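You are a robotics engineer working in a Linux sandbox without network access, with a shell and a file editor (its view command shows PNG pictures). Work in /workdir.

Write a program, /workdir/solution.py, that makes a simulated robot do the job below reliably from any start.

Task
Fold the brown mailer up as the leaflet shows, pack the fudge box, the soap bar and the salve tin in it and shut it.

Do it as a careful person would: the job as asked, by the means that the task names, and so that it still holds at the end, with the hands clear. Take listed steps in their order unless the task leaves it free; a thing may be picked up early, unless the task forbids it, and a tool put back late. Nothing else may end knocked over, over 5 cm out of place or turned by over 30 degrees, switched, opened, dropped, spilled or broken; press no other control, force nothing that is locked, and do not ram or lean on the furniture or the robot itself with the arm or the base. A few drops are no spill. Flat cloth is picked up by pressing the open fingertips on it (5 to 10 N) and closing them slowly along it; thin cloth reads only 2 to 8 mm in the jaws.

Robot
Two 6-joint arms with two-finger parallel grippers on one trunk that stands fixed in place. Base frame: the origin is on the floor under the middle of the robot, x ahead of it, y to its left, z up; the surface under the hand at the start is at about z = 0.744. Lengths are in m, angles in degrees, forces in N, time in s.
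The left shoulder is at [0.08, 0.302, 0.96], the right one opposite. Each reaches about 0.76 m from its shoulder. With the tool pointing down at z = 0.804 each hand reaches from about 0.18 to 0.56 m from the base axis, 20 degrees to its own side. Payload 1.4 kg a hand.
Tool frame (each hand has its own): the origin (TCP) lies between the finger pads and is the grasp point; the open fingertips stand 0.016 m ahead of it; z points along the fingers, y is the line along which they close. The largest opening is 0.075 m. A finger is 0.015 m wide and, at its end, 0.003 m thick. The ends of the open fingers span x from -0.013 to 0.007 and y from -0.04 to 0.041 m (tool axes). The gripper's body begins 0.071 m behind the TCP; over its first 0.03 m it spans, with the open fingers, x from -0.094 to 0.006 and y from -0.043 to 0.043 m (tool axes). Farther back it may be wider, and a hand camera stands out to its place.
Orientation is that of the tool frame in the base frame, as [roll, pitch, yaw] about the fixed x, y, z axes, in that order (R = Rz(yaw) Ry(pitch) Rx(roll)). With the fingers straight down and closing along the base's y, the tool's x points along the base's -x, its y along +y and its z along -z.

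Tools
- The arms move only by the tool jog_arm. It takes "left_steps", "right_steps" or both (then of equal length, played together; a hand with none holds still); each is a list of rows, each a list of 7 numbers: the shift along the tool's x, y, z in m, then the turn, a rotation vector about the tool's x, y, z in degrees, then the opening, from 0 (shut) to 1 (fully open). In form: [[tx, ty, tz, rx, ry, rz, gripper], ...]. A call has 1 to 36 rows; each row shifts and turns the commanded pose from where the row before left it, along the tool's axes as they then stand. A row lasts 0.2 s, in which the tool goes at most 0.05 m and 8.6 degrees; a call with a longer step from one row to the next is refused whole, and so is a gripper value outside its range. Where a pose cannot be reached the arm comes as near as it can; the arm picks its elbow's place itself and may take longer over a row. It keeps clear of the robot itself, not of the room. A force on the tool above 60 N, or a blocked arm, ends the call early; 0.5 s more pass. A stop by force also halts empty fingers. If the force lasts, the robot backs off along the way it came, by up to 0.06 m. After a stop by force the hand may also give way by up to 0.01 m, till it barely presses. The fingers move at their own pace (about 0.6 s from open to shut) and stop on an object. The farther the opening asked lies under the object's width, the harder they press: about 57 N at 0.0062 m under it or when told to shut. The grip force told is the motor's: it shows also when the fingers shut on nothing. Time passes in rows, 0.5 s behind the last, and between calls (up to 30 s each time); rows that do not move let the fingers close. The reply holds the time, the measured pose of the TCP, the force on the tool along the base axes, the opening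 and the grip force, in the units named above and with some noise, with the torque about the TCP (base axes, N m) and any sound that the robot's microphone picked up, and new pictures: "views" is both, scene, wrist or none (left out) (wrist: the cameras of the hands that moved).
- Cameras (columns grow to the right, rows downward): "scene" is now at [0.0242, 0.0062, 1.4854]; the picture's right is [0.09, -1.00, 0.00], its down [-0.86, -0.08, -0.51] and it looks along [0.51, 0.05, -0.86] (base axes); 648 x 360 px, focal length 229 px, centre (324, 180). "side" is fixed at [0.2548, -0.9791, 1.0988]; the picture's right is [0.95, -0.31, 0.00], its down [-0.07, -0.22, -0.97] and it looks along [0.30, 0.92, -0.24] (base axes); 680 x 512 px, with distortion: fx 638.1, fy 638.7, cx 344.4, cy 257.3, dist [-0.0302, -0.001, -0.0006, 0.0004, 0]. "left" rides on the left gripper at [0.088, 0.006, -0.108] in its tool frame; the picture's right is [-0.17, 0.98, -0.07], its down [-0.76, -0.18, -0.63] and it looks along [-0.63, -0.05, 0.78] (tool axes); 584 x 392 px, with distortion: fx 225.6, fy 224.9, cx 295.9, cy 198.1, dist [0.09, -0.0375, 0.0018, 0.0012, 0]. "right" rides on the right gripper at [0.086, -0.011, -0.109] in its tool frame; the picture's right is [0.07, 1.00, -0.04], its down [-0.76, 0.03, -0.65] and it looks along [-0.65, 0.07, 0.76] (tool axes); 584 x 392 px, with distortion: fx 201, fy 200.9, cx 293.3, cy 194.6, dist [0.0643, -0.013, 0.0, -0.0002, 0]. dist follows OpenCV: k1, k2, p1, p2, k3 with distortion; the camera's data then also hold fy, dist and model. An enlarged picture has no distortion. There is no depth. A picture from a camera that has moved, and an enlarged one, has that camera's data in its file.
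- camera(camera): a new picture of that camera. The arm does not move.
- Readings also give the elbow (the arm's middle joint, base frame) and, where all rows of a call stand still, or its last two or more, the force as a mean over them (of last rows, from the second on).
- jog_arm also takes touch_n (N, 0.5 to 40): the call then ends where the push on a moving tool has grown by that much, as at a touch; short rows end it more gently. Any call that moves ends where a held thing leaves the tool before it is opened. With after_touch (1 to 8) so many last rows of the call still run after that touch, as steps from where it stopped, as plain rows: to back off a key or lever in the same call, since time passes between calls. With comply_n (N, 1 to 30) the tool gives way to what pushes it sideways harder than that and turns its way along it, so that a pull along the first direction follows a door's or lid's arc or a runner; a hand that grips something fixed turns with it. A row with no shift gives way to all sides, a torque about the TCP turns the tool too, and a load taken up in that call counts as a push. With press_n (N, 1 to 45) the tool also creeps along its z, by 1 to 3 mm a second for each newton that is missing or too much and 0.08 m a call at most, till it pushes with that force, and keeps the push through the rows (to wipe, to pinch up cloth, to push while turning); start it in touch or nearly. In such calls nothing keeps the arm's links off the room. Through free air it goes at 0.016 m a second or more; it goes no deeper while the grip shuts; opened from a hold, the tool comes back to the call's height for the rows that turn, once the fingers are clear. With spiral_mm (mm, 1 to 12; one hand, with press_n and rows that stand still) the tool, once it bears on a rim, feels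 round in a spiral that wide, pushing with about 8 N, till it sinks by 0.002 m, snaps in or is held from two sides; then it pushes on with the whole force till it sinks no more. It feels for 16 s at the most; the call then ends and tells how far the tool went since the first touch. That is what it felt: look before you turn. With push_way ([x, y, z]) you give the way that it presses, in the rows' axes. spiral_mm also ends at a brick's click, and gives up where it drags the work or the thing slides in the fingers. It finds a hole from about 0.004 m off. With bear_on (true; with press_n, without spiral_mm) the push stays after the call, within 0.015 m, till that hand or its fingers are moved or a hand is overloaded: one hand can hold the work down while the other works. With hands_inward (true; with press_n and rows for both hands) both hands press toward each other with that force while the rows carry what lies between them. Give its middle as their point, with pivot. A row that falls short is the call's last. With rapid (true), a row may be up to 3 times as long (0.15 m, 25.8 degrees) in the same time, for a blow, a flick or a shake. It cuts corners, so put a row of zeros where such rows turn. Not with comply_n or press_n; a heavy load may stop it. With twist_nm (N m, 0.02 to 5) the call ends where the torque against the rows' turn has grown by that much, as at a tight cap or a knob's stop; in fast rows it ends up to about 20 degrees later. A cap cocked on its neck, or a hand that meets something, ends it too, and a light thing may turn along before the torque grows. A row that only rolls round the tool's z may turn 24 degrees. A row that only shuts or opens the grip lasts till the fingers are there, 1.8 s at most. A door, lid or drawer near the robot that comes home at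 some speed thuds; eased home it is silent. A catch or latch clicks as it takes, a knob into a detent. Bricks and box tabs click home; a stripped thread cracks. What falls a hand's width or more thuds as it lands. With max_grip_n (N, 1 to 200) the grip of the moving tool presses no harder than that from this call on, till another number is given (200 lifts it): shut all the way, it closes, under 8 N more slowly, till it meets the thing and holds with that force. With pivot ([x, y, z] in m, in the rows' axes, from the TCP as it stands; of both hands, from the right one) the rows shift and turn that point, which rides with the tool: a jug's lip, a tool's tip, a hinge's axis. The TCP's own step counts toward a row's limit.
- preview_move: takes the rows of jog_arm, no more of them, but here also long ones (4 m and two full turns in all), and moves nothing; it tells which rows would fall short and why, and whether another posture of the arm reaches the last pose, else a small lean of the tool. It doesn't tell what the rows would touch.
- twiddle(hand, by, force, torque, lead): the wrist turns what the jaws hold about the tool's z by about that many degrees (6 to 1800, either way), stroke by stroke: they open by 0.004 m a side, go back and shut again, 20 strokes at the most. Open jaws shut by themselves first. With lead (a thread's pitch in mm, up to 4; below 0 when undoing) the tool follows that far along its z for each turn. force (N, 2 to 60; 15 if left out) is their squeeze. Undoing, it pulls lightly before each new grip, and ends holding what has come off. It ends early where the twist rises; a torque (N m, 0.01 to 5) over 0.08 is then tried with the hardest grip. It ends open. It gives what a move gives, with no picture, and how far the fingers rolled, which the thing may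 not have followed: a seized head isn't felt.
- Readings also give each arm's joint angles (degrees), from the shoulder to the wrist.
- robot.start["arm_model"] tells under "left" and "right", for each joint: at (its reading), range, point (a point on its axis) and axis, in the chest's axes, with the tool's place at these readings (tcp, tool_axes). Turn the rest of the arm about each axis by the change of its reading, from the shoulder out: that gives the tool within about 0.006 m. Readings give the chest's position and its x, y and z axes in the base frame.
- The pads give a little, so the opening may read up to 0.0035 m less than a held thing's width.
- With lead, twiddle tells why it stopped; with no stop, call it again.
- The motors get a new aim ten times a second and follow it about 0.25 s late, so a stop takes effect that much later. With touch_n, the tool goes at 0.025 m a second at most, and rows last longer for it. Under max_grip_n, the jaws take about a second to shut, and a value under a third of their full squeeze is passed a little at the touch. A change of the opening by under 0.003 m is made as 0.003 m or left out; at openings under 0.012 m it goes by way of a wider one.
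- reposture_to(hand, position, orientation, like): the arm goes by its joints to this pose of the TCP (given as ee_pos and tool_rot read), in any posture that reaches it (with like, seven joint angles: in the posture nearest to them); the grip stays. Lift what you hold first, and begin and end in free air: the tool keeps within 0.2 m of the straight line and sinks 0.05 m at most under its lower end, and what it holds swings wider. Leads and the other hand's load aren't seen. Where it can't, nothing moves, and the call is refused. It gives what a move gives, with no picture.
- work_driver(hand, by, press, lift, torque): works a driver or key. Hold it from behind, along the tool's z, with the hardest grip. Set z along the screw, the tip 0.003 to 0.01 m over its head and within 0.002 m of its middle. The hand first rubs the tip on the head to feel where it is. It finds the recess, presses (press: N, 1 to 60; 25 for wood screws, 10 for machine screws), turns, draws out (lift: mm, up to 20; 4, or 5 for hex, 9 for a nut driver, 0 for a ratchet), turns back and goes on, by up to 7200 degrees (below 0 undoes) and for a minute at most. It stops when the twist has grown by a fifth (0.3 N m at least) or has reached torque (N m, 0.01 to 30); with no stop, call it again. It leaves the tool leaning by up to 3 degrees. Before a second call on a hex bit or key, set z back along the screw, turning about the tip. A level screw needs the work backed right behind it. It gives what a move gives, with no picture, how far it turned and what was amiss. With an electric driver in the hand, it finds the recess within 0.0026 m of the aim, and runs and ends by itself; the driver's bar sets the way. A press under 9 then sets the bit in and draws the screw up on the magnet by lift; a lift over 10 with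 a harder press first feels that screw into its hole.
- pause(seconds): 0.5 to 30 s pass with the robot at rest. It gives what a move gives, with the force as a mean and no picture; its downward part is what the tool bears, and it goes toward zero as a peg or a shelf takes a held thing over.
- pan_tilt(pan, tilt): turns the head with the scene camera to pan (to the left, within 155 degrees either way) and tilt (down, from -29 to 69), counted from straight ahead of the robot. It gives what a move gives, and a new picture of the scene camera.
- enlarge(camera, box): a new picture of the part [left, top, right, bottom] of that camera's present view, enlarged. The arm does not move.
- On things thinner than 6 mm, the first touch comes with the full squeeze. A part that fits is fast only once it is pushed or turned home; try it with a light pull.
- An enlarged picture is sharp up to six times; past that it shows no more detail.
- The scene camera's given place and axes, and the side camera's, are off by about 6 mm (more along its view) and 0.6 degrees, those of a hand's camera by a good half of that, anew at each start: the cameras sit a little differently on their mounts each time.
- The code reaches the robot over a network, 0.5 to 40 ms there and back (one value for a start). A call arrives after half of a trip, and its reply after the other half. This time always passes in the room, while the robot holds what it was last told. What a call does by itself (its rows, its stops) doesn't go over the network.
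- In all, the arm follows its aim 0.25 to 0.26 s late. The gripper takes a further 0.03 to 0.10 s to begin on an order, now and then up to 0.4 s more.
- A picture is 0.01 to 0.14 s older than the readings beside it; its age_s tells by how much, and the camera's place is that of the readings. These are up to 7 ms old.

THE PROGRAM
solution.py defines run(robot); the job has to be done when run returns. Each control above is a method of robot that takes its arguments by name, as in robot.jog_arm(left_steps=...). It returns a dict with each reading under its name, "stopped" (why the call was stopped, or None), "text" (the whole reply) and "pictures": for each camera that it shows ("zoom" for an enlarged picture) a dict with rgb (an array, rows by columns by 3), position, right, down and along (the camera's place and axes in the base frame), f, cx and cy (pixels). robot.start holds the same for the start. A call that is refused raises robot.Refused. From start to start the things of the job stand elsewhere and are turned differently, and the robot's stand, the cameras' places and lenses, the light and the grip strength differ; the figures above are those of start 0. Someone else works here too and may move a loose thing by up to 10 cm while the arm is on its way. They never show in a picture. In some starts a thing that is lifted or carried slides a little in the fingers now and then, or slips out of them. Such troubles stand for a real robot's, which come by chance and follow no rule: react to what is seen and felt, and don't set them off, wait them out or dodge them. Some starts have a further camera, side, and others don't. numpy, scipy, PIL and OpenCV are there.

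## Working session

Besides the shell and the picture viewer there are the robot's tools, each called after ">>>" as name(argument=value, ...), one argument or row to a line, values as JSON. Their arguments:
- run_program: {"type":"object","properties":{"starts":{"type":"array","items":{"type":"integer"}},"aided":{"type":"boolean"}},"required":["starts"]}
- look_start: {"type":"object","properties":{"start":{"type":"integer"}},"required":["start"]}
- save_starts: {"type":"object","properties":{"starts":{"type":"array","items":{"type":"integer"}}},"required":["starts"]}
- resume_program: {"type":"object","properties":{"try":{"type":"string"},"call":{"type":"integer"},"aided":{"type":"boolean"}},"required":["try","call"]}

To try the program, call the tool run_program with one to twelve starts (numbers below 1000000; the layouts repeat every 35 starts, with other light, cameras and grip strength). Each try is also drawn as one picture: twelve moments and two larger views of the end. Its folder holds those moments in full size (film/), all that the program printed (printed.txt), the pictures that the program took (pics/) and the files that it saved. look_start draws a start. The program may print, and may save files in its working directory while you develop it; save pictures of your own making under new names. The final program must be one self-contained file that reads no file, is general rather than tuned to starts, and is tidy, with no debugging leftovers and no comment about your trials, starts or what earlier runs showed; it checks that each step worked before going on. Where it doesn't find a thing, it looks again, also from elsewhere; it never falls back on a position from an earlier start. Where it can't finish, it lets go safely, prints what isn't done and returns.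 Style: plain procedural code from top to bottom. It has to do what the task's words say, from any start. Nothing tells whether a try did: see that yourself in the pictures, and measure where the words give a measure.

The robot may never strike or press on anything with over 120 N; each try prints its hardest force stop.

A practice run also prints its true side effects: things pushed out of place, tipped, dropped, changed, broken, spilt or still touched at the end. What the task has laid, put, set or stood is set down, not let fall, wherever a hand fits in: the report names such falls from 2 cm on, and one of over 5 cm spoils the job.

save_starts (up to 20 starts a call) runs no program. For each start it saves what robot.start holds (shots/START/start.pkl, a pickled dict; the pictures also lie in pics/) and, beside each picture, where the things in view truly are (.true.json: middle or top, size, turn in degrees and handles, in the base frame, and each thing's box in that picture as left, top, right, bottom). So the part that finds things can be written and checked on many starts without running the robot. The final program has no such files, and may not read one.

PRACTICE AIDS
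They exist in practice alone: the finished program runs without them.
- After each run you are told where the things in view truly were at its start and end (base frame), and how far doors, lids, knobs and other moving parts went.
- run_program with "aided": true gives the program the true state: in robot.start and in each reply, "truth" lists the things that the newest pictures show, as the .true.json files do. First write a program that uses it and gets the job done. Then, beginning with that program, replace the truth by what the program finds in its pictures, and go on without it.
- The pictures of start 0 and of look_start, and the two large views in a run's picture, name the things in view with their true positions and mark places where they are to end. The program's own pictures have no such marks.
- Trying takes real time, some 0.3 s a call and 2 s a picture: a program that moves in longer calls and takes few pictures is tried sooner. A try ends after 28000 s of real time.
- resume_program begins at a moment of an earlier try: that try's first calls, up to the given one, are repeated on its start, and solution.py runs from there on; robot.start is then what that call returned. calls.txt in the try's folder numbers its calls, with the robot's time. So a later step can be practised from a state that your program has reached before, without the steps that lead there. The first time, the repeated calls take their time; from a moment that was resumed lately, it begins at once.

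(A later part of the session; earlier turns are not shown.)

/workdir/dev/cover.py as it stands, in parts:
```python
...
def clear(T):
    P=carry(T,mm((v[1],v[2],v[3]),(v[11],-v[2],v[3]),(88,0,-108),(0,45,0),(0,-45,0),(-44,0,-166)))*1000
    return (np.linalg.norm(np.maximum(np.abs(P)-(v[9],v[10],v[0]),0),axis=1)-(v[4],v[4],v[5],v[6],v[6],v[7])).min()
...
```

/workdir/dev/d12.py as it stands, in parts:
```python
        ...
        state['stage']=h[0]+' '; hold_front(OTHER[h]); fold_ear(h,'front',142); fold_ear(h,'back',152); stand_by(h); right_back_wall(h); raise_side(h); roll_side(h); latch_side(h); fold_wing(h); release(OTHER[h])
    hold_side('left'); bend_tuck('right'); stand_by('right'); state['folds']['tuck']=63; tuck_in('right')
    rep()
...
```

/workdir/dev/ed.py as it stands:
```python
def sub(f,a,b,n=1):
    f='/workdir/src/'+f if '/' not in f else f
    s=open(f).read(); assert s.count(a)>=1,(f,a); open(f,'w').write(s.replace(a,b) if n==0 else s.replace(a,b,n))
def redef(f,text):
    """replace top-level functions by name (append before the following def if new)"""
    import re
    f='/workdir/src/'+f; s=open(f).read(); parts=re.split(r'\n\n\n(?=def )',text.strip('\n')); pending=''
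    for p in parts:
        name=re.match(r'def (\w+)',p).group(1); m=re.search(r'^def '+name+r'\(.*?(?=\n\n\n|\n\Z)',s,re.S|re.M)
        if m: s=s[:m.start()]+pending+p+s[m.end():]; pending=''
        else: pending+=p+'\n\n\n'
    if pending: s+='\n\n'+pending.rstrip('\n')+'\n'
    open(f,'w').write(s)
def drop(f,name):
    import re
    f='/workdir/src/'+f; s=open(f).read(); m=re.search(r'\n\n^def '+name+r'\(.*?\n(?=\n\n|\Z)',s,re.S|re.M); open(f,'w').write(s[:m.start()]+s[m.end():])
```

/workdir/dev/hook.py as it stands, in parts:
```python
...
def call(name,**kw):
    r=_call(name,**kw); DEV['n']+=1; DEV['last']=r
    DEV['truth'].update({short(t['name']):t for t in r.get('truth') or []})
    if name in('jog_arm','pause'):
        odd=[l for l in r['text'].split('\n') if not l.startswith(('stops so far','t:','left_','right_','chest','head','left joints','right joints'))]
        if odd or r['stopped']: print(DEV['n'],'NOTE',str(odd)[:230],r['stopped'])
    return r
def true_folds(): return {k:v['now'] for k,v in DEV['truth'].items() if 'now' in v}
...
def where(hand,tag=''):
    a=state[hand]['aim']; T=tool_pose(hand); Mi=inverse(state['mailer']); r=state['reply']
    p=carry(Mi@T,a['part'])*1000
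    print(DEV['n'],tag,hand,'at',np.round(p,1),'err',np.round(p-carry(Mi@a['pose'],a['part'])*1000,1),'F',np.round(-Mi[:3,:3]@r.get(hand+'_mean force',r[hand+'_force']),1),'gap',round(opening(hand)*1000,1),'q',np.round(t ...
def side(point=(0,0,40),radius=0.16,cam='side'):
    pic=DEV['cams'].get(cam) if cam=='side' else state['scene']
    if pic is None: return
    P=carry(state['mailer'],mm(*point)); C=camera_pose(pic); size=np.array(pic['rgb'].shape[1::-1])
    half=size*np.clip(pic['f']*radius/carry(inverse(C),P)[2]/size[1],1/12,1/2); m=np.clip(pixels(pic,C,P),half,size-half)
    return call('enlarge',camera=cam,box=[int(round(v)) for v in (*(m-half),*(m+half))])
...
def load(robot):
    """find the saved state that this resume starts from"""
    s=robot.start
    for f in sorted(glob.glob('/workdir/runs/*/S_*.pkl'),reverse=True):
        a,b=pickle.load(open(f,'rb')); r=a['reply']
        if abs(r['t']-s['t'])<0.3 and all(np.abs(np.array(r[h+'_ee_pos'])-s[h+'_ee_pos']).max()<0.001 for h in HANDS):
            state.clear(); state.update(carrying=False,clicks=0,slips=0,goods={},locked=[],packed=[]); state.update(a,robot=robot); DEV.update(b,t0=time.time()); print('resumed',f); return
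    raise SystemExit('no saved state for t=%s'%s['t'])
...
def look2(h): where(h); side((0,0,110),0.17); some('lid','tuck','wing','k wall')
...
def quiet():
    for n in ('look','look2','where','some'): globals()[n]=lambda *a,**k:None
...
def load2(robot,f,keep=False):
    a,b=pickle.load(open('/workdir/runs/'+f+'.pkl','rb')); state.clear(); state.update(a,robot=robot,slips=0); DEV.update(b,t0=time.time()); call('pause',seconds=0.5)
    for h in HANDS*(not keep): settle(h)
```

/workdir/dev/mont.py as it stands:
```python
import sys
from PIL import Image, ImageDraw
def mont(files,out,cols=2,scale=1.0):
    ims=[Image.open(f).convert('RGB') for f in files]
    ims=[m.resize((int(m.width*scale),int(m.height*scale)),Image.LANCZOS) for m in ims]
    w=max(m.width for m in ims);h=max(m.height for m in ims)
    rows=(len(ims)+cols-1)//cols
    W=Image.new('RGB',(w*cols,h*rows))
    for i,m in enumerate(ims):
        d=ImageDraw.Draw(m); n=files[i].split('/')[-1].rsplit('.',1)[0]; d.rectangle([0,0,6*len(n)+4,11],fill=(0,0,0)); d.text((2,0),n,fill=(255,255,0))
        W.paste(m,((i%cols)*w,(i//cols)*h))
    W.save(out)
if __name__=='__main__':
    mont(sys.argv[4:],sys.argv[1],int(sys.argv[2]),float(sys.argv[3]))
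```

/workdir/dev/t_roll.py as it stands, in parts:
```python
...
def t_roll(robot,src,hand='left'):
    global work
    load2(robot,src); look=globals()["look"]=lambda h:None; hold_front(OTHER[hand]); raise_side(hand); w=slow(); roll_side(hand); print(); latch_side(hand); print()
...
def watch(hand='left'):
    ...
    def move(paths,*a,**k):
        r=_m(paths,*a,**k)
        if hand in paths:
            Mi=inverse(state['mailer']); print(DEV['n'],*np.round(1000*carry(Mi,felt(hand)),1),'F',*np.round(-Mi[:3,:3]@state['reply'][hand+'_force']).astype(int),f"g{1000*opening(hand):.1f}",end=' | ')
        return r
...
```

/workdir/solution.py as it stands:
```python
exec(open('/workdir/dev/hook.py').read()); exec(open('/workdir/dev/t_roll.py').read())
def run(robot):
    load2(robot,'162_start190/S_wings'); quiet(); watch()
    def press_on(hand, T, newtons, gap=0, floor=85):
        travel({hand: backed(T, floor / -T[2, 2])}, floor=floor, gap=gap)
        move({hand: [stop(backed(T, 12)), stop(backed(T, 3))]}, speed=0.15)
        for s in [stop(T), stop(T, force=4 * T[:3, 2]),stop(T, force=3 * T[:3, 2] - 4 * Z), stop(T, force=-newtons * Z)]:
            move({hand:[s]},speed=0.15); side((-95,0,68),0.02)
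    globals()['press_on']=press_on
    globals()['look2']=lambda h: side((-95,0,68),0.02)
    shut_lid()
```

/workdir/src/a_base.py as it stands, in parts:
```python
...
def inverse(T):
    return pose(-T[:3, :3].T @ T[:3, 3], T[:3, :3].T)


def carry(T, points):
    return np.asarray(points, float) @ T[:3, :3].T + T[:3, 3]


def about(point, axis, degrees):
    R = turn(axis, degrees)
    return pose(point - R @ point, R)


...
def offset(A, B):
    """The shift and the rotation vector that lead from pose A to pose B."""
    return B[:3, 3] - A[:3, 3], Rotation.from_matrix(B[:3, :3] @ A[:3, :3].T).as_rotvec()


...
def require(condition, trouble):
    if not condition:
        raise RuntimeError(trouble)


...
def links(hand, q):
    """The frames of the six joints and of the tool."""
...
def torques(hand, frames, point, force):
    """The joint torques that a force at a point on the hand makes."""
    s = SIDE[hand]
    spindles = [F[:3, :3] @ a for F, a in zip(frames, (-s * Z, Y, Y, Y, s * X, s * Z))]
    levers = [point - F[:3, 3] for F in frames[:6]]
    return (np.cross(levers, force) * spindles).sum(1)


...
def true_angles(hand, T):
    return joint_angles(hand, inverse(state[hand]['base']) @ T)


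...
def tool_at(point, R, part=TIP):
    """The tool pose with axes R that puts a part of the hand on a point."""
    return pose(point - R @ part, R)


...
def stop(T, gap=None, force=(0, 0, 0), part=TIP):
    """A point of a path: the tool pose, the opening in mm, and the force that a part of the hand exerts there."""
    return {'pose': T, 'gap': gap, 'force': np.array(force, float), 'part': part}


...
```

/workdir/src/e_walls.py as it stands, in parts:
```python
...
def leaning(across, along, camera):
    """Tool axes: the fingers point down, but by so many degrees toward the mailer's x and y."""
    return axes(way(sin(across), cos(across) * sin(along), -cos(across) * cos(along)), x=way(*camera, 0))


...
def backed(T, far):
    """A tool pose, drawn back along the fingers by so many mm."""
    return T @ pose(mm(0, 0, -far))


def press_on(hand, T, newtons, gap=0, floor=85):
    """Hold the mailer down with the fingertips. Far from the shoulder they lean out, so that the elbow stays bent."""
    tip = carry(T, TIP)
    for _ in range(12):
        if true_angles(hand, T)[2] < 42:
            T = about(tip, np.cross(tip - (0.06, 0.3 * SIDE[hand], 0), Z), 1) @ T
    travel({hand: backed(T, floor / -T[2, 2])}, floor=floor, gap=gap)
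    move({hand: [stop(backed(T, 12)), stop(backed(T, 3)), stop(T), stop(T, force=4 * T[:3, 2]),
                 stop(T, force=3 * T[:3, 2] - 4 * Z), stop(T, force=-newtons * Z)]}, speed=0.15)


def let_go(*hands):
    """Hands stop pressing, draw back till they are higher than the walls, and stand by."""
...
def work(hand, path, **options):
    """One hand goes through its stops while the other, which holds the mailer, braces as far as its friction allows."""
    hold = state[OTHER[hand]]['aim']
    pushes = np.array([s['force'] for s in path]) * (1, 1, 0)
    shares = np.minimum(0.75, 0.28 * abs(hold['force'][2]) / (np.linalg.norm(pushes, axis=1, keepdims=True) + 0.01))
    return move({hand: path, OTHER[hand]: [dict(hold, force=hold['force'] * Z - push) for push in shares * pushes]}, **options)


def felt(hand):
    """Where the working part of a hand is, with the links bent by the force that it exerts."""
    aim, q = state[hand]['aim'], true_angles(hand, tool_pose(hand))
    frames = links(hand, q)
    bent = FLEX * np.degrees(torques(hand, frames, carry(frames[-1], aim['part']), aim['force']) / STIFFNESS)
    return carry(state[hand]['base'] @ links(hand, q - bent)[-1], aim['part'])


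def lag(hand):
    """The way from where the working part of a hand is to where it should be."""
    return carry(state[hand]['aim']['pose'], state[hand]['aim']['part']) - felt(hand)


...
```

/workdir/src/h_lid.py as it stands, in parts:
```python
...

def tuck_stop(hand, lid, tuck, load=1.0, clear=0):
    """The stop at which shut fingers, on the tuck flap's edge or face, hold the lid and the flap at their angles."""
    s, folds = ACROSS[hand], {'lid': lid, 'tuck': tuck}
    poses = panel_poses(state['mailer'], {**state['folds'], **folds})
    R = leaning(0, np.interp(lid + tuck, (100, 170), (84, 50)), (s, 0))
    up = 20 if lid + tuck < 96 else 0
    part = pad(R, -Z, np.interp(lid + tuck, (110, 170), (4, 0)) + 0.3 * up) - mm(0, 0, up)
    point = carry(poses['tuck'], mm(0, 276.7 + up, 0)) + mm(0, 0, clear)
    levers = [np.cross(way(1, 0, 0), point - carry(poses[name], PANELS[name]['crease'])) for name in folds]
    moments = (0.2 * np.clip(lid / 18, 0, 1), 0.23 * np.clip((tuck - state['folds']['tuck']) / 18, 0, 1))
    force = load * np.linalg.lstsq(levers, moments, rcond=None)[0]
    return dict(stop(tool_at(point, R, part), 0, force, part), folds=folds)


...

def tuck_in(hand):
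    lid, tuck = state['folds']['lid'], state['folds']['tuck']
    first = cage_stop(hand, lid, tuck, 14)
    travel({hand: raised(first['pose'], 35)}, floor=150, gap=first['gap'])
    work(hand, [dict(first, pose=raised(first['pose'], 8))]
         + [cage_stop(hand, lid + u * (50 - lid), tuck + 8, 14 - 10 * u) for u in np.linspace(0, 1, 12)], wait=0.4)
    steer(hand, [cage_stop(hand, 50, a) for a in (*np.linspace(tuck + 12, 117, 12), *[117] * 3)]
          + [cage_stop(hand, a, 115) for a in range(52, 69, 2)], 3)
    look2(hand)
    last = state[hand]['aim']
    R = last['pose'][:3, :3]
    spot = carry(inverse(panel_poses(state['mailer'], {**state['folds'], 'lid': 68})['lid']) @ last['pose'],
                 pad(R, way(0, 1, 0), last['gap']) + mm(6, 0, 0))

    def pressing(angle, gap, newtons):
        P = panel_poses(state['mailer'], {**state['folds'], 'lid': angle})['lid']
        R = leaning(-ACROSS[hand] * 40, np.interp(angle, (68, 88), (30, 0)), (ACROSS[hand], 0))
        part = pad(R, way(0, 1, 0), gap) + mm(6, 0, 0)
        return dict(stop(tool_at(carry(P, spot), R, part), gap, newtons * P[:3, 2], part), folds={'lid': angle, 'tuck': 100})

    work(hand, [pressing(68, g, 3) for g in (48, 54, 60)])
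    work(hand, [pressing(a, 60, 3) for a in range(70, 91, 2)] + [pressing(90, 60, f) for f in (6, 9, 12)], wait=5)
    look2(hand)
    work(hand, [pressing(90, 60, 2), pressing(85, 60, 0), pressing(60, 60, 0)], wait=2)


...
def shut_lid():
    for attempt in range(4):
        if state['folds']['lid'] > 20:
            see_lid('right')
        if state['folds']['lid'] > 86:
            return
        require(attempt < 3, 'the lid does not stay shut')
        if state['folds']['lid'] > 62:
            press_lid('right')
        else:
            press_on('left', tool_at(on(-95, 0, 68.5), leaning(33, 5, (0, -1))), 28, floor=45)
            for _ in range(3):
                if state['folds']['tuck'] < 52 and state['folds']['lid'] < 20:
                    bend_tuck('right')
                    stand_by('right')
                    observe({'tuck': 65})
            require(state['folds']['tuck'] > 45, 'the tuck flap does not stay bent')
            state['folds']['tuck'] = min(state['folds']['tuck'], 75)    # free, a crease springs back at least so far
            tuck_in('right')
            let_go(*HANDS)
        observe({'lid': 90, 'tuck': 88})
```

```bash
cd /workdir && P=runs/169_start190/pics; ls $P | grep zoom.png | tr '\n' ' '; python3 dev/mont.py pics/m.png 4 0.45 $(ls $P/*_zoom.png | head -8); cat > /tmp/a.py <<'EOF'
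exec(open('/workdir/dev/hook.py').read())
for f in sorted(glob.glob('/workdir/runs/1[4-6]*/V_*_shut_lid.pkl')):
    v=pickle.load(open(f,'rb')); state.clear(); state.update(v['state'])
    if state['left']['aim']['force'].any():
        Mi=inverse(state['mailer']); print(f.split('/')[3],*np.round(1000*carry(Mi,felt('left')),1),'aim',*np.round(1000*carry(Mi@state['left']['aim']['pose'],TIP))[:2].astype(int),'F',*np.round(-Mi[:3,:3]@state['reply']['left_force']).astype(int))
EOF
python3 /tmp/a.py | tail -40
```

```text
637_zoom.png 639_zoom.png 641_zoom.png 643_zoom.png 647_zoom.png 651_zoom.png 663_zoom.png 667_zoom.png 672_zoom.png 142_start102 -96.1 -3.2 66.3 aim -96 0 F 2 -1 -30
142_start103 -94.5 -2.0 66.1 aim -96 1 F -1 1 -28
142_start105 -95.2 -1.2 64.8 aim -95 1 F 1 -1 -28
142_start108 -96.7 -2.0 64.2 aim -95 0 F 0 1 -28
142_start119 -94.7 -2.5 64.7 aim -95 0 F 1 1 -27
142_start132 -94.5 -4.3 66.5 aim -95 -1 F 0 0 -28
142_start96 -92.9 -2.3 65.3 aim -95 2 F 0 0 -29
142_start99 -95.0 -1.6 65.7 aim -95 0 F 1 0 -28
149_start122 -96.7 -2.0 63.8 aim -95 0 F 1 0 -30
149_start123 -95.2 -1.5 65.4 aim -97 -1 F 0 -2 -28
149_start124 -94.9 -3.5 65.4 aim -95 -1 F 0 0 -29
149_start125 -93.1 -5.1 65.0 aim -95 0 F -1 -1 -27
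149_start127 -93.8 -4.7 65.9 aim -95 0 F 0 1 -27
149_start129 -96.5 -5.5 65.6 aim -97 -1 F 0 -1 -29
149_start161 -94.8 -3.3 65.8 aim -95 0 F 1 -1 -28
149_start78 -95.8 -4.2 66.3 aim -95 -1 F 1 -2 -28
149_start96 -91.9 -3.7 65.6 aim -95 0 F 0 0 -29
155_start130 -96.3 -2.5 66.4 aim -100 -1 F 0 -2 -29
155_start131 -94.8 -6.4 64.3 aim -95 0 F -1 -1 -28
155_start135 -95.4 -3.1 64.3 aim -95 0 F -1 -1 -27
155_start136 -95.3 -2.9 65.3 aim -95 0 F 1 0 -28
155_start137 -96.8 -1.0 66.1 aim -96 0 F 1 -1 -30
155_start138 -93.4 -3.7 65.4 aim -96 0 F 0 0 -28
155_start139 -95.2 -1.2 65.4 aim -95 1 F 1 -1 -30
155_start140 -95.1 -3.3 64.8 aim -95 1 F 0 -1 -29
155_start141 -94.5 -1.8 65.9 aim -95 0 F 0 -1 -28
155_start142 -95.1 -1.6 66.1 aim -95 0 F 0 -1 -28
162_start190 -96.6 -2.7 63.8 aim -95 1 F 1 1 -28
162_start191 -96.6 -1.8 66.1 aim -96 1 F 1 0 -30
162_start192 -95.4 -3.6 63.7 aim -95 -1 F 1 -1 -27
162_start193 -97.3 -4.4 64.1 aim -96 0 F 0 0 -29
162_start194 -95.3 -1.7 64.4 aim -95 1 F 0 0 -28
162_start195 -96.9 0.1 64.7 aim -96 1 F 1 -1 -28
162_start196 -95.4 0.9 64.6 aim -95 1 F 0 0 -26
162_start197 -94.2 -2.5 65.2 aim -95 1 F 0 0 -28
162_start198 -94.3 -3.0 66.2 aim -95 0 F 1 1 -29
162_start199 -95.0 -2.4 65.9 aim -95 0 F 1 1 -30
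162_start200 -94.5 -3.6 66.6 aim -96 0 F 0 -2 -29
162_start202 -95.2 -7.0 66.4 aim -96 1 F 1 0 -31
169_start190 -94.6 -1.2 65.5 aim -95 1 F 0 1 -27
```

View /workdir/pics/m.png

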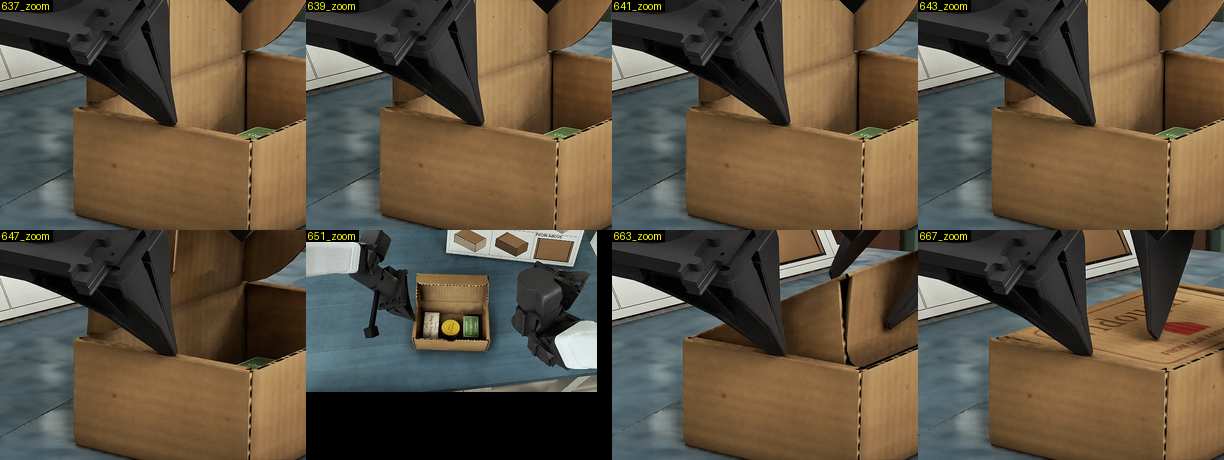

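```bash
cd /workdir && python3 - <<'EOF'
exec(open('dev/ed.py').read())
sub('e_walls.py','''    move({hand: [stop(backed(T, 12)), stop(backed(T, 3)), stop(T), stop(T, force=4 * T[:3, 2]),
                 stop(T, force=3 * T[:3, 2] - 4 * Z), stop(T, force=-newtons * Z)]}, speed=0.15)
''','''    move({hand: [stop(backed(T, 12)), stop(backed(T, 4))]}, speed=0.15)
    move({hand: [stop(backed(T, 3)), stop(T), stop(T, force=4 * T[:3, 2]), stop(T, force=3 * T[:3, 2] - 4 * Z)]})
    where(hand, 'landed')
    require(lag(hand)[2] < 0.012, 'the fingertips miss the mailer')
    move({hand: [stop(T, force=-newtons * Z)]})
''')
sub('h_lid.py',"on(-95, 0, 68.5)","on(-HOLD, 0, 68.5)")
EOF
grep -n "press_on" src/*.py | cut -c1-150
cat > solution.py <<'EOF'
exec(open('/workdir/dev/hook.py').read()); exec(open('/workdir/dev/t_roll.py').read())
HOLD=89.5
def run(robot):
    load2(robot,'162_start190/S_wings'); quiet(); watch()
    globals()['look2']=lambda h: (side((-95,0,68),0.02),call('camera',camera='scene'),print('lid',true_folds()['lid']))
    shut_lid()
EOF
```

```text
src/e_walls.py:34:def press_on(hand, T, newtons, gap=0, floor=85):
src/e_walls.py:177:        press_on('left', tool_at(on(10, 30, 3), leaning(0, -45, (-1, 0))), 26)
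src/e_walls.py:218:            press_on('right', tool_at(on(10, 150, 3), leaning(5, 40, (-1, 0))), 26, floor=90)
src/e_walls.py:224:        press_on('right', tool_at(on(209, -15, 3), leaning(4, 23, (-0.18, -1))), 30, gap=38, floor=90)
src/h_lid.py:111:    press_on(hand, at(state['folds']['lid']), 4, floor=45)
src/h_lid.py:141:            press_on('left', tool_at(on(-HOLD, 0, 68.5), leaning(33, 5, (0, -1))), 28, floor=45)
```

>>> resume_program(
  try="162_start190",
  call=577,
  aided=true,
)

```text
start 190: the program ran to its end; ended at 831 s after 60 calls; force stops 0; side effects: none; picture: runs/170_start190/film.png
truly, at the start (base frame, m): brown mailer middle [0.473, 0.179, 0.749], turned 166.0 degrees; fudge box middle [0.376, 0.466, 0.758], turned -155.0 degrees; brown mailer inside top [0.472, 0.175, 0.751], turned 166.0 degrees; soap bar middle [0.297, 0.413, 0.758], turned 136.0 degrees; salve tin middle [0.431, -0.269, 0.757], turned -144.0 degrees; brown mailer right lid wing middle [0.322, 0.029, 0.749], turned to 0.0 degrees (shut 90.0, open 0.0); brown mailer right back ear middle [0.334, 0.12, 0.749], turned to 0.0 degrees (shut 90.0, open 0.0); brown mailer tuck flap middle [0.409, -0.081, 0.749], turned to -0.0 degrees (shut 90.0, open 0.0); brown mailer lid middle [0.43, 0.003, 0.749], turned to -0.0 degrees (shut 90.0, open 0.0); brown mailer right inner wall middle [0.277, 0.227, 0.749], turned to 0.0 degrees (shut 90.0, open 0.0); brown mailer right front ear middle [0.377, 0.296, 0.749], turned to -0.0 degrees (shut 90.0, open 0.0); brown mailer right wall top middle [0.311, 0.219, 0.749], turned to 0.0 degrees (shut 90.0, open 0.0); brown mailer right outer wall middle [0.346, 0.21, 0.749], turned to -0.0 degrees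 (shut 90.0, open 0.0); brown mailer back wall middle [0.451, 0.09, 0.749], turned to -0.0 degrees (shut 90.0, open 0.0); brown mailer left lid wing middle [0.538, -0.024, 0.749], turned to 0.0 degrees (shut 90.0, open 0.0); brown mailer front wall middle [0.495, 0.268, 0.749], turned to 0.0 degrees (shut 90.0, open 0.0)
truly, at the end (base frame, m): soap bar middle [0.419, -0.067, 0.761], turned 178.0 degrees
truly, parts that move: brown mailer right lid wing turns from 90 (shut) to 0 (open) degrees: 0 at the start, 0 to 91.5 on the way, 91.5 at the end; brown mailer right back ear turns from 90 (shut) to 0 (open) degrees: 0 at the start, 0 to 89.5 on the way, 89.5 at the end; brown mailer tuck flap turns from 90 (shut) to 0 (open) degrees: -0 at the start, -0 to 116.2 on the way, 88.5 at the end; brown mailer lid turns from 90 (shut) to 0 (open) degrees: -0 at the start, -0.5 to 91.2 on the way, 91.1 at the end; brown mailer right inner wall turns from 90 (shut) to 0 (open) degrees: 0 at the start, 0 to 87.9 on the way, 87.9 at the end; brown mailer right front ear turns from 90 (shut) to 0 (open) degrees: -0 at the start, -0 to -0 on the way, -0 at the end; brown mailer right wall top turns from 90 (shut) to 0 (open) degrees: 0 at the start, 0 to 91.5 on the way, 91.5 at the end; brown mailer right outer wall turns from 90 (shut) to 0 (open) degrees: -0 at the start, -0 to 89.6 on the way, 89.6 at the end
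581 -118.8 -5.2 113.0 F 1 2 0 g0.0 | 582 -92.1 -2.4 70.2 F 0 2 -1 g0.0 | 583 -86.9 1.0 64.8 F 2 4 -6 g0.0 | 584 -87.3 0.9 64.5 F -2 -1 -27 g0.0 | 587 -87.1 -0.0 64.0 F -3 -2 -26 g0.0 | lid 3.5
590 -86.7 0.2 63.9 F -2 -1 -26 g0.0 | shut_lid 593 t=763 moved 0,-1,-0.0 t=66 | err -0.7,-1.3,0.2 true lwt=95 liw=85
596 -86.4 1.1 63.9 F -3 0 -26 g0.0 | 597 -86.3 1.1 63.9 F -4 -3 -26 g0.0 | 598 -86.4 0.6 63.7 F -2 -2 -27 g0.0 | 599 -86.5 0.1 62.6 F -3 0 -25 g0.0 | 600 -86.4 0.5 63.1 F -2 -3 -27 g0.0 | 601 -86.4 0.7 63.5 F -3 -4 -26 g0.0 | 602 -86.4 0.4 61.8 F -3 -2 -26 g0.0 | 603 -86.8 0.1 61.1 F -4 -2 -26 g0.0 | 604 -86.4 0.4 62.0 F -3 -3 -27 g0.0 | lid 65.9
607 -86.3 1.2 62.9 F -2 1 -26 g0.0 | 609 -86.1 1.2 63.1 F -3 -1 -24 g0.0 | lid 79.5
612 -86.1 0.8 63.2 F -2 -1 -24 g0.0 | 613 -138.1 -4.8 143.8 F 0 1 1 g0.0 | 614 -280.5 -9.9 143.6 F 2 -4 0 g0.0 | shut_lid 616 t=800 moved -0,1,-0.0 l=90 t=88 | err -0.7,0.1,0.3 true l=79 t=99 lwt=95 liw=85 lw=110
side view 80.5 94.0
622 -585.4 -238.1 276.8 F 0 1 0 g74.7 | shut_lid 631 t=825 moved 0,-2,-0.0 l=90 t=88 | err -0.6,0.3,0.3 true lwt=95 liw=85 lw=136
side view 89.9 88.0
637 -585.7 -233.4 275.2 F 0 1 0 g74.7 |
```

```bash
cd /workdir && python3 - <<'EOF'
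exec(open('dev/ed.py').read())
sub('e_walls.py','''    move({hand: [stop(backed(T, 3)), stop(T), stop(T, force=4 * T[:3, 2]), stop(T, force=3 * T[:3, 2] - 4 * Z)]})
    where(hand, 'landed')
    require(lag(hand)[2] < 0.012, 'the fingertips miss the mailer')
    move({hand: [stop(T, force=-newtons * Z)]})
''','''    move({hand: [stop(backed(T, 3)), stop(T), stop(T, force=4 * T[:3, 2]), stop(T, force=3 * T[:3, 2] - 4 * Z),
                 stop(T, force=-newtons * Z)]})
''')
sub('h_lid.py',"press_on('left', tool_at(on(-HOLD, 0, 68.5), leaning(33, 5, (0, -1))), 28, floor=45)","hold_side('left')")
sub('h_lid.py',"def tuck_stop(",'''def hold_side(hand):
    """Fingertips hold the box down on the narrow top of a side wall: lightly at first, till they are felt to be on it."""
    s = ACROSS[hand]
    press_on(hand, tool_at(on(s * 94, 0, 68.5), leaning(-s * 33, 5, (0, -1))), 8, floor=45)
    where(hand, 'landed')
    require(np.linalg.norm(lag(hand)) < 0.009, 'the fingertips miss the top of the side wall')
    move({hand: [dict(state[hand]['aim'], force=-28 * Z)]})


def tuck_stop(''')
sub('h_lid.py','''    work(hand, [pressing(a, 60, 3) for a in range(70, 91, 2)] + [pressing(90, 60, f) for f in (6, 9, 12)], wait=5)
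    look2(hand)
    work(hand, [pressing(90, 60, 2), pressing(85, 60, 0), pressing(60, 60, 0)], wait=2)
''','''    work(hand, [pressing(a, 60, 3) for a in range(70, 91, 2)])
    let_go(OTHER[hand])
    move({hand: [pressing(90, 60, f) for f in (6, 9, 12)]}, wait=5)
    look2(hand)
    move({hand: [pressing(90, 60, 2), pressing(85, 60, 0), pressing(60, 60, 0)]}, wait=2)
    let_go(hand)
''')
sub('h_lid.py','''            tuck_in('right')
            let_go(*HANDS)
''','''            tuck_in('right')
''')
sub('h_lid.py','''def tuck_in(hand):
''','''def tuck_in(hand):
    """One hand brings the lid down with its flap bent in behind the front wall, and presses it home."""
''')
EOF
grep -n "" runs/162_start196/log.txt | sed -n '/SAVED front/,/SAVED back/p' | cut -c1-330
```

```text
20:SAVED front at call 134 t=166 real=207
21:136 NOTE ['stopped in row 12 (right hand): the arm was blocked; the commanded pose is now the measured one'] stopped in row 12 (right hand): the arm was blocked; the commanded pose is now the measured one
22:FAILED back 138 t=174 RuntimeError('an arm was stopped on its way') ['fold_back_wall:215', 'press_on:41', 'move:52', 'move:268']
23:Trouble in raising the back wall: an arm was stopped on its way
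24:run 147 t=185 moved 0,0,-0.0 fw=94 t=2 lfe=-42 lbe=2 low=2 lwt=-2 lw=4 rfe=-41 rwt=1 riw=-1 | err -0.3,-0.2,-15.3 true 
25:154 55 42 left at [ -1.1 278.7  40.4] err [-1.1  5.9 -8. ] F [ -0.2 -11.   -4.1] gap 74.9 q [  0.  49.  78.  62.  62. -17.]
26:155 NOTE ['stopped in row 5 (right hand): the arm was blocked; the commanded pose is now the measured one'] stopped in row 5 (right hand): the arm was blocked; the commanded pose is now the measured one
27:FAILED back 157 t=210 RuntimeError('an arm was stopped on its way') ['fold_back_wall:216', 'lift_flap:123', 'work:61', 'move:52', 'move:268']
28:Trouble in raising the back wall: an arm was stopped on its way
29:run 168 t=223 moved 1,0,-0.0 fw=94 t=15 lfe=-42 low=3 lwt=-2 lw=2 rfe=-42 rbe=-2 rwt=-1 rw=-2 | err 0.1,0.4,-15.3 true 
30:     lfe=-42 fw=82 lbe=-74 bw=161 t=20 l=-16 rfe=-42 rbe=-74
31:fold_back_wall 192 t=265 moved 0,0,0.5 fw=82 bw=98 l=-5 t=21 lbe=-41 rbe=-2 | err -0.7,-0.1,0.2 true 
32:SAVED back at call 194 t=268 real=356
```

```bash
cd /workdir; grep -l "was blocked" runs/*/log.txt runs/*/printed.txt | tr '\n' ' '; cat > /tmp/a.py <<'EOF'
exec(open('/workdir/dev/hook.py').read())
def lead(hand,T,N):
    tip=carry(T,TIP)
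    for _ in range(12):
        if true_angles(hand, T)[2] < 42: T = about(tip, np.cross(tip - (0.06, 0.3 * SIDE[hand], 0), Z), 1) @ T
    q=true_angles(hand,T); fr=links(hand,q); d=np.degrees(torques(hand,fr,carry(fr[-1],TIP),-N*Z)/STIFFNESS)
    s,r=offset(fr[-1],links(hand,q+d)[-1]); return f"{np.round(d[1:4],1)} {1000*np.linalg.norm(s):.0f}mm {np.degrees(np.linalg.norm(r)):.1f}deg"
for f in sorted(glob.glob('/workdir/runs/1[56]*/S_front.pkl')):
    v=pickle.load(open(f,'rb'))[0]; state.clear(); state.update(v)
    print(f.split('/')[3][-3:],lead('right',tool_at(on(10, 150, 3), leaning(5, 40, (-1, 0))),26),'|',lead('left', tool_at(on(10, 30, 3), leaning(0, -45, (-1, 0))), 26),'|',lead('right', tool_at(on(209, -15, 3), leaning(4, 23, (-0.18, -1))), 30))
v=pickle.load(open('/workdir/runs/162_start190/S_wings.pkl','rb'))[0]; state.update(v); print(lead('left', tool_at(on(-94, 0, 68.5), leaning(33, 5, (0, -1))),28))
EOF
python3 /tmp/a.py
```

```text
runs/101_start5/log.txt runs/142_start161/log.txt runs/162_start196/log.txt runs/075_start8/printed.txt runs/090_start28/printed.txt runs/092_start28/printed.txt 130 [10.8  6.3 18.3] 224mm 36.4deg | [ 7.2  3.2 -2.8] 112mm 20.7deg | [12.6  7.1 14.8] 220mm 35.0deg
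131 [ 9.8  5.8 19.1] 209mm 35.7deg | [ 7.6  3.4 -2.2] 119mm 21.1deg | [11.3  6.1  7.5] 167mm 25.1deg
134 [ 9.9  5.9 18.9] 209mm 35.8deg | [ 7.6  3.5 -2.8] 118mm 20.9deg | [11.4  6.2  7.3] 167mm 25.2deg
135 [ 9.9  5.8 19.1] 211mm 35.8deg | [ 7.5  3.3 -2.5] 116mm 20.9deg | [11.5  6.2  7.6] 170mm 25.5deg
136 [ 9.9  5.8 18.6] 209mm 35.3deg | [ 7.3  3.2 -1.2] 114mm 21.2deg | [11.6  6.2  7.4] 172mm 25.5deg
137 [ 9.5  5.5 17.7] 197mm 34.0deg | [ 8.1  3.8 -0. ] 128mm 22.1deg | [11.3  6.1  6.8] 165mm 24.6deg
138 [ 9.8  5.8 18.9] 207mm 35.5deg | [ 7.8  3.5 -2. ] 123mm 21.3deg | [11.4  6.2  7.6] 168mm 25.5deg
139 [ 9.7  5.7 17.6] 200mm 34.2deg | [ 8.   3.7 -1.1] 126mm 21.7deg | [11.5  6.1  6.6] 167mm 24.6deg
140 [ 9.9  5.8 17.6] 203mm 34.5deg | [ 7.7  3.6 -0.2] 122mm 21.8deg | [11.8  6.4  9.2] 182mm 27.8deg
141 [ 9.8  5.8 18.4] 204mm 35.1deg | [ 7.5  3.5 -1.3] 117mm 21.3deg | [11.4  6.2  7.2] 166mm 25.1deg
142 [ 9.9  5.9 18.5] 207mm 35.4deg | [ 7.5  3.4 -0.8] 118mm 21.6deg | [11.7  6.4  8.4] 175mm 26.8deg
190 [ 9.8  5.8 17.7] 202mm 34.5deg | [ 7.8  3.6 -0.5] 123mm 21.8deg | [11.8  6.5  9.4] 182mm 28.1deg
191 [ 9.8  5.8 18.9] 208mm 35.6deg | [ 7.6  3.4 -2. ] 119mm 21.0deg | [11.3  6.1  7.2] 166mm 25.0deg
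192 [ 9.7  5.7 18.6] 204mm 35.0deg | [ 7.6  3.4 -1.2] 119mm 21.3deg | [11.3  6.1  7.3] 167mm 25.1deg
193 [ 9.7  5.8 19. ] 205mm 35.5deg | [ 7.5  3.5 -1.2] 117mm 21.4deg | [11.2  6.1  7.4] 164mm 25.1deg
194 [ 9.9  5.9 18.1] 205mm 35.0deg | [ 7.3  3.3 -1.6] 115mm 21.3deg | [11.6  6.3  7.6] 171mm 25.8deg
195 [ 9.8  5.8 18.8] 208mm 35.5deg | [ 7.7  3.5 -1.6] 120mm 21.3deg | [11.4  6.1  7.2] 168mm 25.1deg
196 [10.2  6.  18.4] 213mm 35.6deg | [ 7.4  3.3 -2. ] 115mm 21.1deg | [12.   6.6 10.4] 189mm 29.3deg
197 [ 9.7  5.7 18.7] 205mm 35.1deg | [ 7.4  3.3 -0.4] 117mm 21.5deg | [11.4  6.2  7.6] 169mm 25.5deg
198 [ 9.8  5.8 18.2] 204mm 34.9deg | [ 7.9  3.6 -2. ] 125mm 21.3deg | [11.5  6.2  6.9] 168mm 24.9deg
199 [10.1  5.9 19.5] 216mm 36.4deg | [ 7.4  3.1 -3.6] 114mm 20.6deg | [11.4  6.1  7.7] 171mm 25.6deg
200 [10.   5.9 18.4] 208mm 35.3deg | [ 8.   3.7 -2. ] 125mm 21.4deg | [11.6  6.3  7.9] 174mm 26.1deg
202 [ 9.6  5.6 18.2] 200mm 34.5deg | [ 7.9  3.6 -0.9] 124mm 21.7deg | [11.3  6.1  7. ] 164mm 24.7deg
[7.6 4.5 2.3] 111mm 21.2deg
```

```bash
cd /workdir && grep -A1 "was blocked" runs/142_start161/log.txt runs/101_start5/log.txt | cut -c1-260; cat src/f_sides.py
```

```text
runs/142_start161/log.txt:116 NOTE ['stopped in row 2 (right hand): the arm was blocked; the commanded pose is now the measured one'] stopped in row 2 (right hand): the arm was blocked; the commanded pose is now the measured one
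runs/142_start161/log.txt-FAILED back 118 t=187 RuntimeError('an arm was stopped on its way') ['fold_back_wall:208', 'lift_flap:122', 'work:56', 'move:52', 'move:268']
--
runs/142_start161/log.txt:151 NOTE ['stopped in row 2 (right hand): the arm was blocked; the commanded pose is now the measured one'] stopped in row 2 (right hand): the arm was blocked; the commanded pose is now the measured one
runs/142_start161/log.txt-FAILED back 153 t=240 RuntimeError('an arm was stopped on its way') ['fold_back_wall:208', 'lift_flap:122', 'work:56', 'move:52', 'move:268']
--
runs/101_start5/log.txt:259 NOTE ['the right forearm leant on something, up to 20 N', 'stops so far: 1', 'stopped in row 2 (right hand): the arm was blocked; the commanded pose is now the measured one'] stopped in row 2 (right hand): the arm was blocked; the c
runs/101_start5/log.txt-FAILED ears RuntimeError('an arm was stopped on its way') ['s_ears:112', 'fold_ear:253', 'work:52', 'move:52', 'move:267', 'require:95']


def slide(hand, goal):
    """The hand that grips the front wall brings the mailer to a pose, and bears down on it there."""
    path = [stop(state[hand]['aim']['pose'])]
    if astray(goal) > 0.6:
        path += [stop(between(state['mailer'], goal, u) @ inverse(state['mailer']) @ path[0]['pose']) for u in (0.5, 1, 1)]
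        state['mailer'] = goal
    move({hand: path + [dict(path[-1], force=-24 * Z)]}, speed=0.1, spin=30)
    observe({'front wall': 89})


def hold_front(hand):
    """Grip the front wall near one end, and hold it upright."""
    s = ACROSS[hand]
    upright = tool_at(on(s * 55, -59.5, 40), leaning(-s * 32, 0.7, (s, 0)))
    grip = pose(way(0, -0.05 * cos(state['folds']['front wall']), 0)) @ upright
    travel({hand: backed(grip, 55)}, floor=85, gap=30)
    move({hand: [stop(backed(grip, 8)), stop(grip), stop(upright, 12)]}, speed=0.1, max_grip_n=40)
    set_gap(hand, 0)
    slide(hand, box_place())


def release(hand):
    grip = state[hand]['aim']['pose']
    move({hand: [stop(grip)]})
    set_gap(hand, 30, max_grip_n=200)
    move({hand: [stop(backed(grip, 20)), stop(backed(grip, 70))]}, speed=0.15)
    stand_by(*HANDS)
    observe(folds_of('ear'))


def right_back_wall(hand):
    """Nudge the back wall upright, by a wing of the lid."""
    def at(angle, x=131):
        wing = panel_poses(state['mailer'], {**state['folds'], 'back wall': angle})['lid']
        return stop(tool_at(carry(wing, mm(ACROSS[hand] * x, 186, -6)), from_side(hand, 0, 55, 0)))

    for _ in range(3):
        now = state['folds']['back wall']
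        if now < 85:
            travel({hand: at(now - 11, 175)['pose']}, gap=0)
            work(hand, [at(a) for a in (now - 11, now - 2, 83, 85, 86.5, 87.5, 87.5, 87.5, 81)] + [at(79, 175)], speed=0.08)
            stand_by(hand)
            observe({'back wall': 87})


def set_ears(hand):
    """Fold in those ears of a side that stand out, the back one first, while the other hand holds the front wall."""
    for end, top in (('back', 152), ('front', 148)):
        name = f'{hand} {end} ear'
        near_leaflet = name == 'right back ear' and look_up('room', carry(box_place(), mm(240, 0, 0))) < 0.2
        place = box_place(0.38, -98) if near_leaflet else box_place()
        for more in (0, 4, 8):
            if state['folds'][name] < 84:
                if astray(place) > 1.5:
                    slide(OTHER[hand], place)
                fold_ear(hand, end, top + more)
                stand_by(hand)
                observe({name: 87, 'back wall': state['folds']['back wall']})
        require(state['folds'][name] > 79, f'the {name} does not stay in')


def fold_ears():
    for _ in range(3):
        if astray(box_place()) > 9:
            shift_mailer(box_place(yaw=-70))
    require(astray(box_place()) < 10, 'the mailer cannot be turned toward the robot')
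    for hand in ('right', 'left'):
        hold_front(OTHER[hand])
        set_ears(hand)
        release(OTHER[hand])


ROLL_AT, ROLL_PITCH = 20, 40     # where along a side wall the hand rolls it, and how far it leans off the lid


def rolling_point(fold):
    """In the frame of an upright side's floor crease, where the fingertip is that has folded its inner wall so far."""
    return polar(65, 90) + polar(6.9, np.interp(fold, (30, 130), (102, 170))) + polar(20, 90 + fold, 1.5)


def raise_side(hand):
    """Bend a side up by its edge, then reach deep under it and hold it upright. Returns the inner wall's fold."""
    s, name, rolled = ACROSS[hand], hand + ' outer wall', (hand + ' wall top', hand + ' inner wall')
    side = {'name': name, 'moment': 0.15, 'tool': lambda a: leaning(-s * np.interp(a, (25, 60, 100), (41, 30, 20)),
                                                                    np.interp(a, (25, 60), (25, ROLL_PITCH)), (0, -1))}
    for _ in range(7):
        now, bent = state['folds'][name], sum(folds_of(*rolled).values())
        if 2 * now + bent > 70 or bent > 35:
            fold, low, place = np.clip(bent + 10, 28, 80), max(now - 10, 3), state['mailer']
            x, _, z = rolling_point(fold)
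            side.update(frame=crease_frame(name, ROLL_AT), depth=0,
                        reach=lambda a: np.interp(a, (low, low + 6), (150, np.hypot(x, z))))
            travel({hand: tool_at(on(s * 265, ROLL_AT, 90), side['tool'](low))}, floor=70, gap=0)
            scoop_flap(hand, side, heading((x, z)) + 3, low + 15)
            observe({name: 88, **dict.fromkeys(rolled, fold / 2)})
            if state['folds'][name] > 52:
                state['mailer'] = place
                return fold
        else:
            if 2 * now + bent < 24:
                set_ears(hand)
                right_back_wall(hand)
                lift_flap(hand, {'frame': crease_frame(rolled[0], -31), 'reach': lambda a: 72.7, 'moment': 0.17}, 32,
                          lambda a: leaning(-s * np.clip(a, 6, 25), np.interp(a, (3, 31), (4, 15)), (0, -1)))
            else:
                travel({hand: tool_at(on(s * 265, ROLL_AT, 70), side['tool'](0))}, floor=70)
            some(hand)
            side.update(frame=crease_frame(name, ROLL_AT), depth=16, reach=lambda a: np.interp(a, (8, 30), (134, 125)))
            scoop_flap(hand, side, 90, now + 12)
        let_go(hand)
        observe({name: 42, **dict.fromkeys(rolled, 6)})
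    require(False, f'the {name} does not come up')


def side_stop(hand, point, tilt, gap, force=(0, 0, 0), back=0):
    """The stop that puts the inner fingertip on a point, given in the frame of the side's floor crease."""
    frame, R = crease_frame(hand + ' outer wall', ROLL_AT), leaning(-ACROSS[hand] * tilt, ROLL_PITCH + 2, (0, -1))
    part = pad(R, -frame[:3, 0], gap + back)
    return stop(tool_at(carry(frame, mm(*point)), R, part), gap, frame[:3, :3] @ force, part)


def roll_side(hand, start):
    """One finger rolls the inner wall over the ears, close to its crease, while the other keeps the outer wall up."""
    def at(fold, tilt, gap, newtons):
        push = newtons * polar(np.interp(fold, (30, 70, 125, 160), (0, 0.2, 0.3, 0)), 90 + fold, -1)
        return side_stop(hand, rolling_point(fold), tilt, gap, push, np.interp(fold, (70, 110), (5, 0)))

    if start < 50:
        path = [at(start, 12, gap, 3) for gap in range(0, 65, 16)]
    else:   # a wall that has been rolled before is limp, and the outer finger has to stand it up first
        path = [at(start, -8, gap, 0) for gap in range(0, 65, 16)] + [at(start, 28, gap, 0) for gap in range(64, 27, -6)]
    work(hand, path + [at(fold, np.interp(fold, (110, 150), (22, 0)),
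                          np.interp(fold, (85, 120), (max(path[-1]['gap'], 34), 8 - rolling_point(fold)[0])),
                          min(3 + (fold - start) / 10, 5)) for fold in np.arange(160, start, -6)[::-1]], wait=0.2)
    look(hand)
    require(np.linalg.norm(lag(hand)) < 0.02, f'the {hand} inner wall did not go over the ears')


def astride(hand, gap, newtons=0, height=22, tilt=0):
    """The stop at which the fingers stand on both sides of a double wall, and the palm presses toward its top."""
    tip = on(ACROSS[hand] * (95 - max(gap - 10, 0) / 2), ROLL_AT + 9, height)
    return stop(tool_at(tip, leaning(ACROSS[hand] * tilt, 46, (0, -1))), gap, newtons * way(0, 0.06, -1), mm(6, 0, -71))


def pinch_side(hand):
    """Pinch the double wall shut, so that its tabs stand over their slots. The hand rocks to lift them off the floor."""
    wide = 26
    for _ in range(6):
        work(hand, [dict(astride(hand, wide - 6, tilt=tilt), gap=gap) for gap, tilt in ((wide, 4), (wide, 8), (0, 8), (0, 8))]
             + [astride(hand, 0, tilt=4), astride(hand, 0)], wait=0.8, max_grip_n=40)
        look(hand)
        if opening(hand) < 0.01:
            return True
        wide = 1000 * opening(hand) + 8
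    return False


def pry_side(hand, newtons):
    """The stops at which the hand pinches a double wall under its palm, and rocks it so that the inner wall sinks."""
    return [astride(hand, 0, share * newtons, 17, tilt) for share, tilt in ((1, 0), (1, 0), (1, 0), (0, 0), (0, 0), (1, 10))]


def latch_side(hand):
    """The palm presses on the wall while the fingers hold it loosely, then pinch and pry it, till both tabs click."""
    before = state['clicks']
    work(hand, [astride(hand, 24, 1, 44), astride(hand, 27, 2, 32)])
    for loose, newtons in ((10, 26), (9.4, 29), (10.6, 32), (9.7, 32), (10.2, 32)):
        if state['clicks'] >= before + 2 or not pinch_side(hand):
            break
        work(hand, [astride(hand, loose, tilt=1)] * 4 + [astride(hand, loose, 4, 17, 1)])
        for path in ([astride(hand, loose, newtons, 17, 1)], pry_side(hand, newtons),
                     [dict(astride(hand, 0, newtons, 17, 5), gap=18)]):
            if state['clicks'] < before + 2:
                work(hand, path, wait=0.8)
                look(hand)
        work(hand, [astride(hand, 16, 3, 17)])
    if state['clicks'] > before:
        work(hand, pry_side(hand, 26), wait=1.6)
        work(hand, [astride(hand, 16, 3, 17, 5), astride(hand, 16, 3, 17)])
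    free = astride(hand, 26, 0, 26)
    work(hand, [free, free, stop(raised(backed(free['pose'], 40), 45))], max_grip_n=200)
    require(state['clicks'] > before, f'the tabs of the {hand} wall did not click home')


def fold_sides():
    """Each side wall is raised, rolled over the ears and latched."""
    for hand in [hand for hand in HANDS if hand + ' wall top' not in state['locked']]:
        hold_front(OTHER[hand])
        roll_side(hand, raise_side(hand))
        latch_side(hand)
        state['locked'] += [name for name in JOINTS if hand in name and 'wing' not in name]
        state['folds'].update(dict.fromkeys(state['locked'], 90))
        release(OTHER[hand])
        some(hand)
    state['locked'] += ['front wall', 'back wall']
    state['folds'].update(dict.fromkeys(state['locked'], 90))
```

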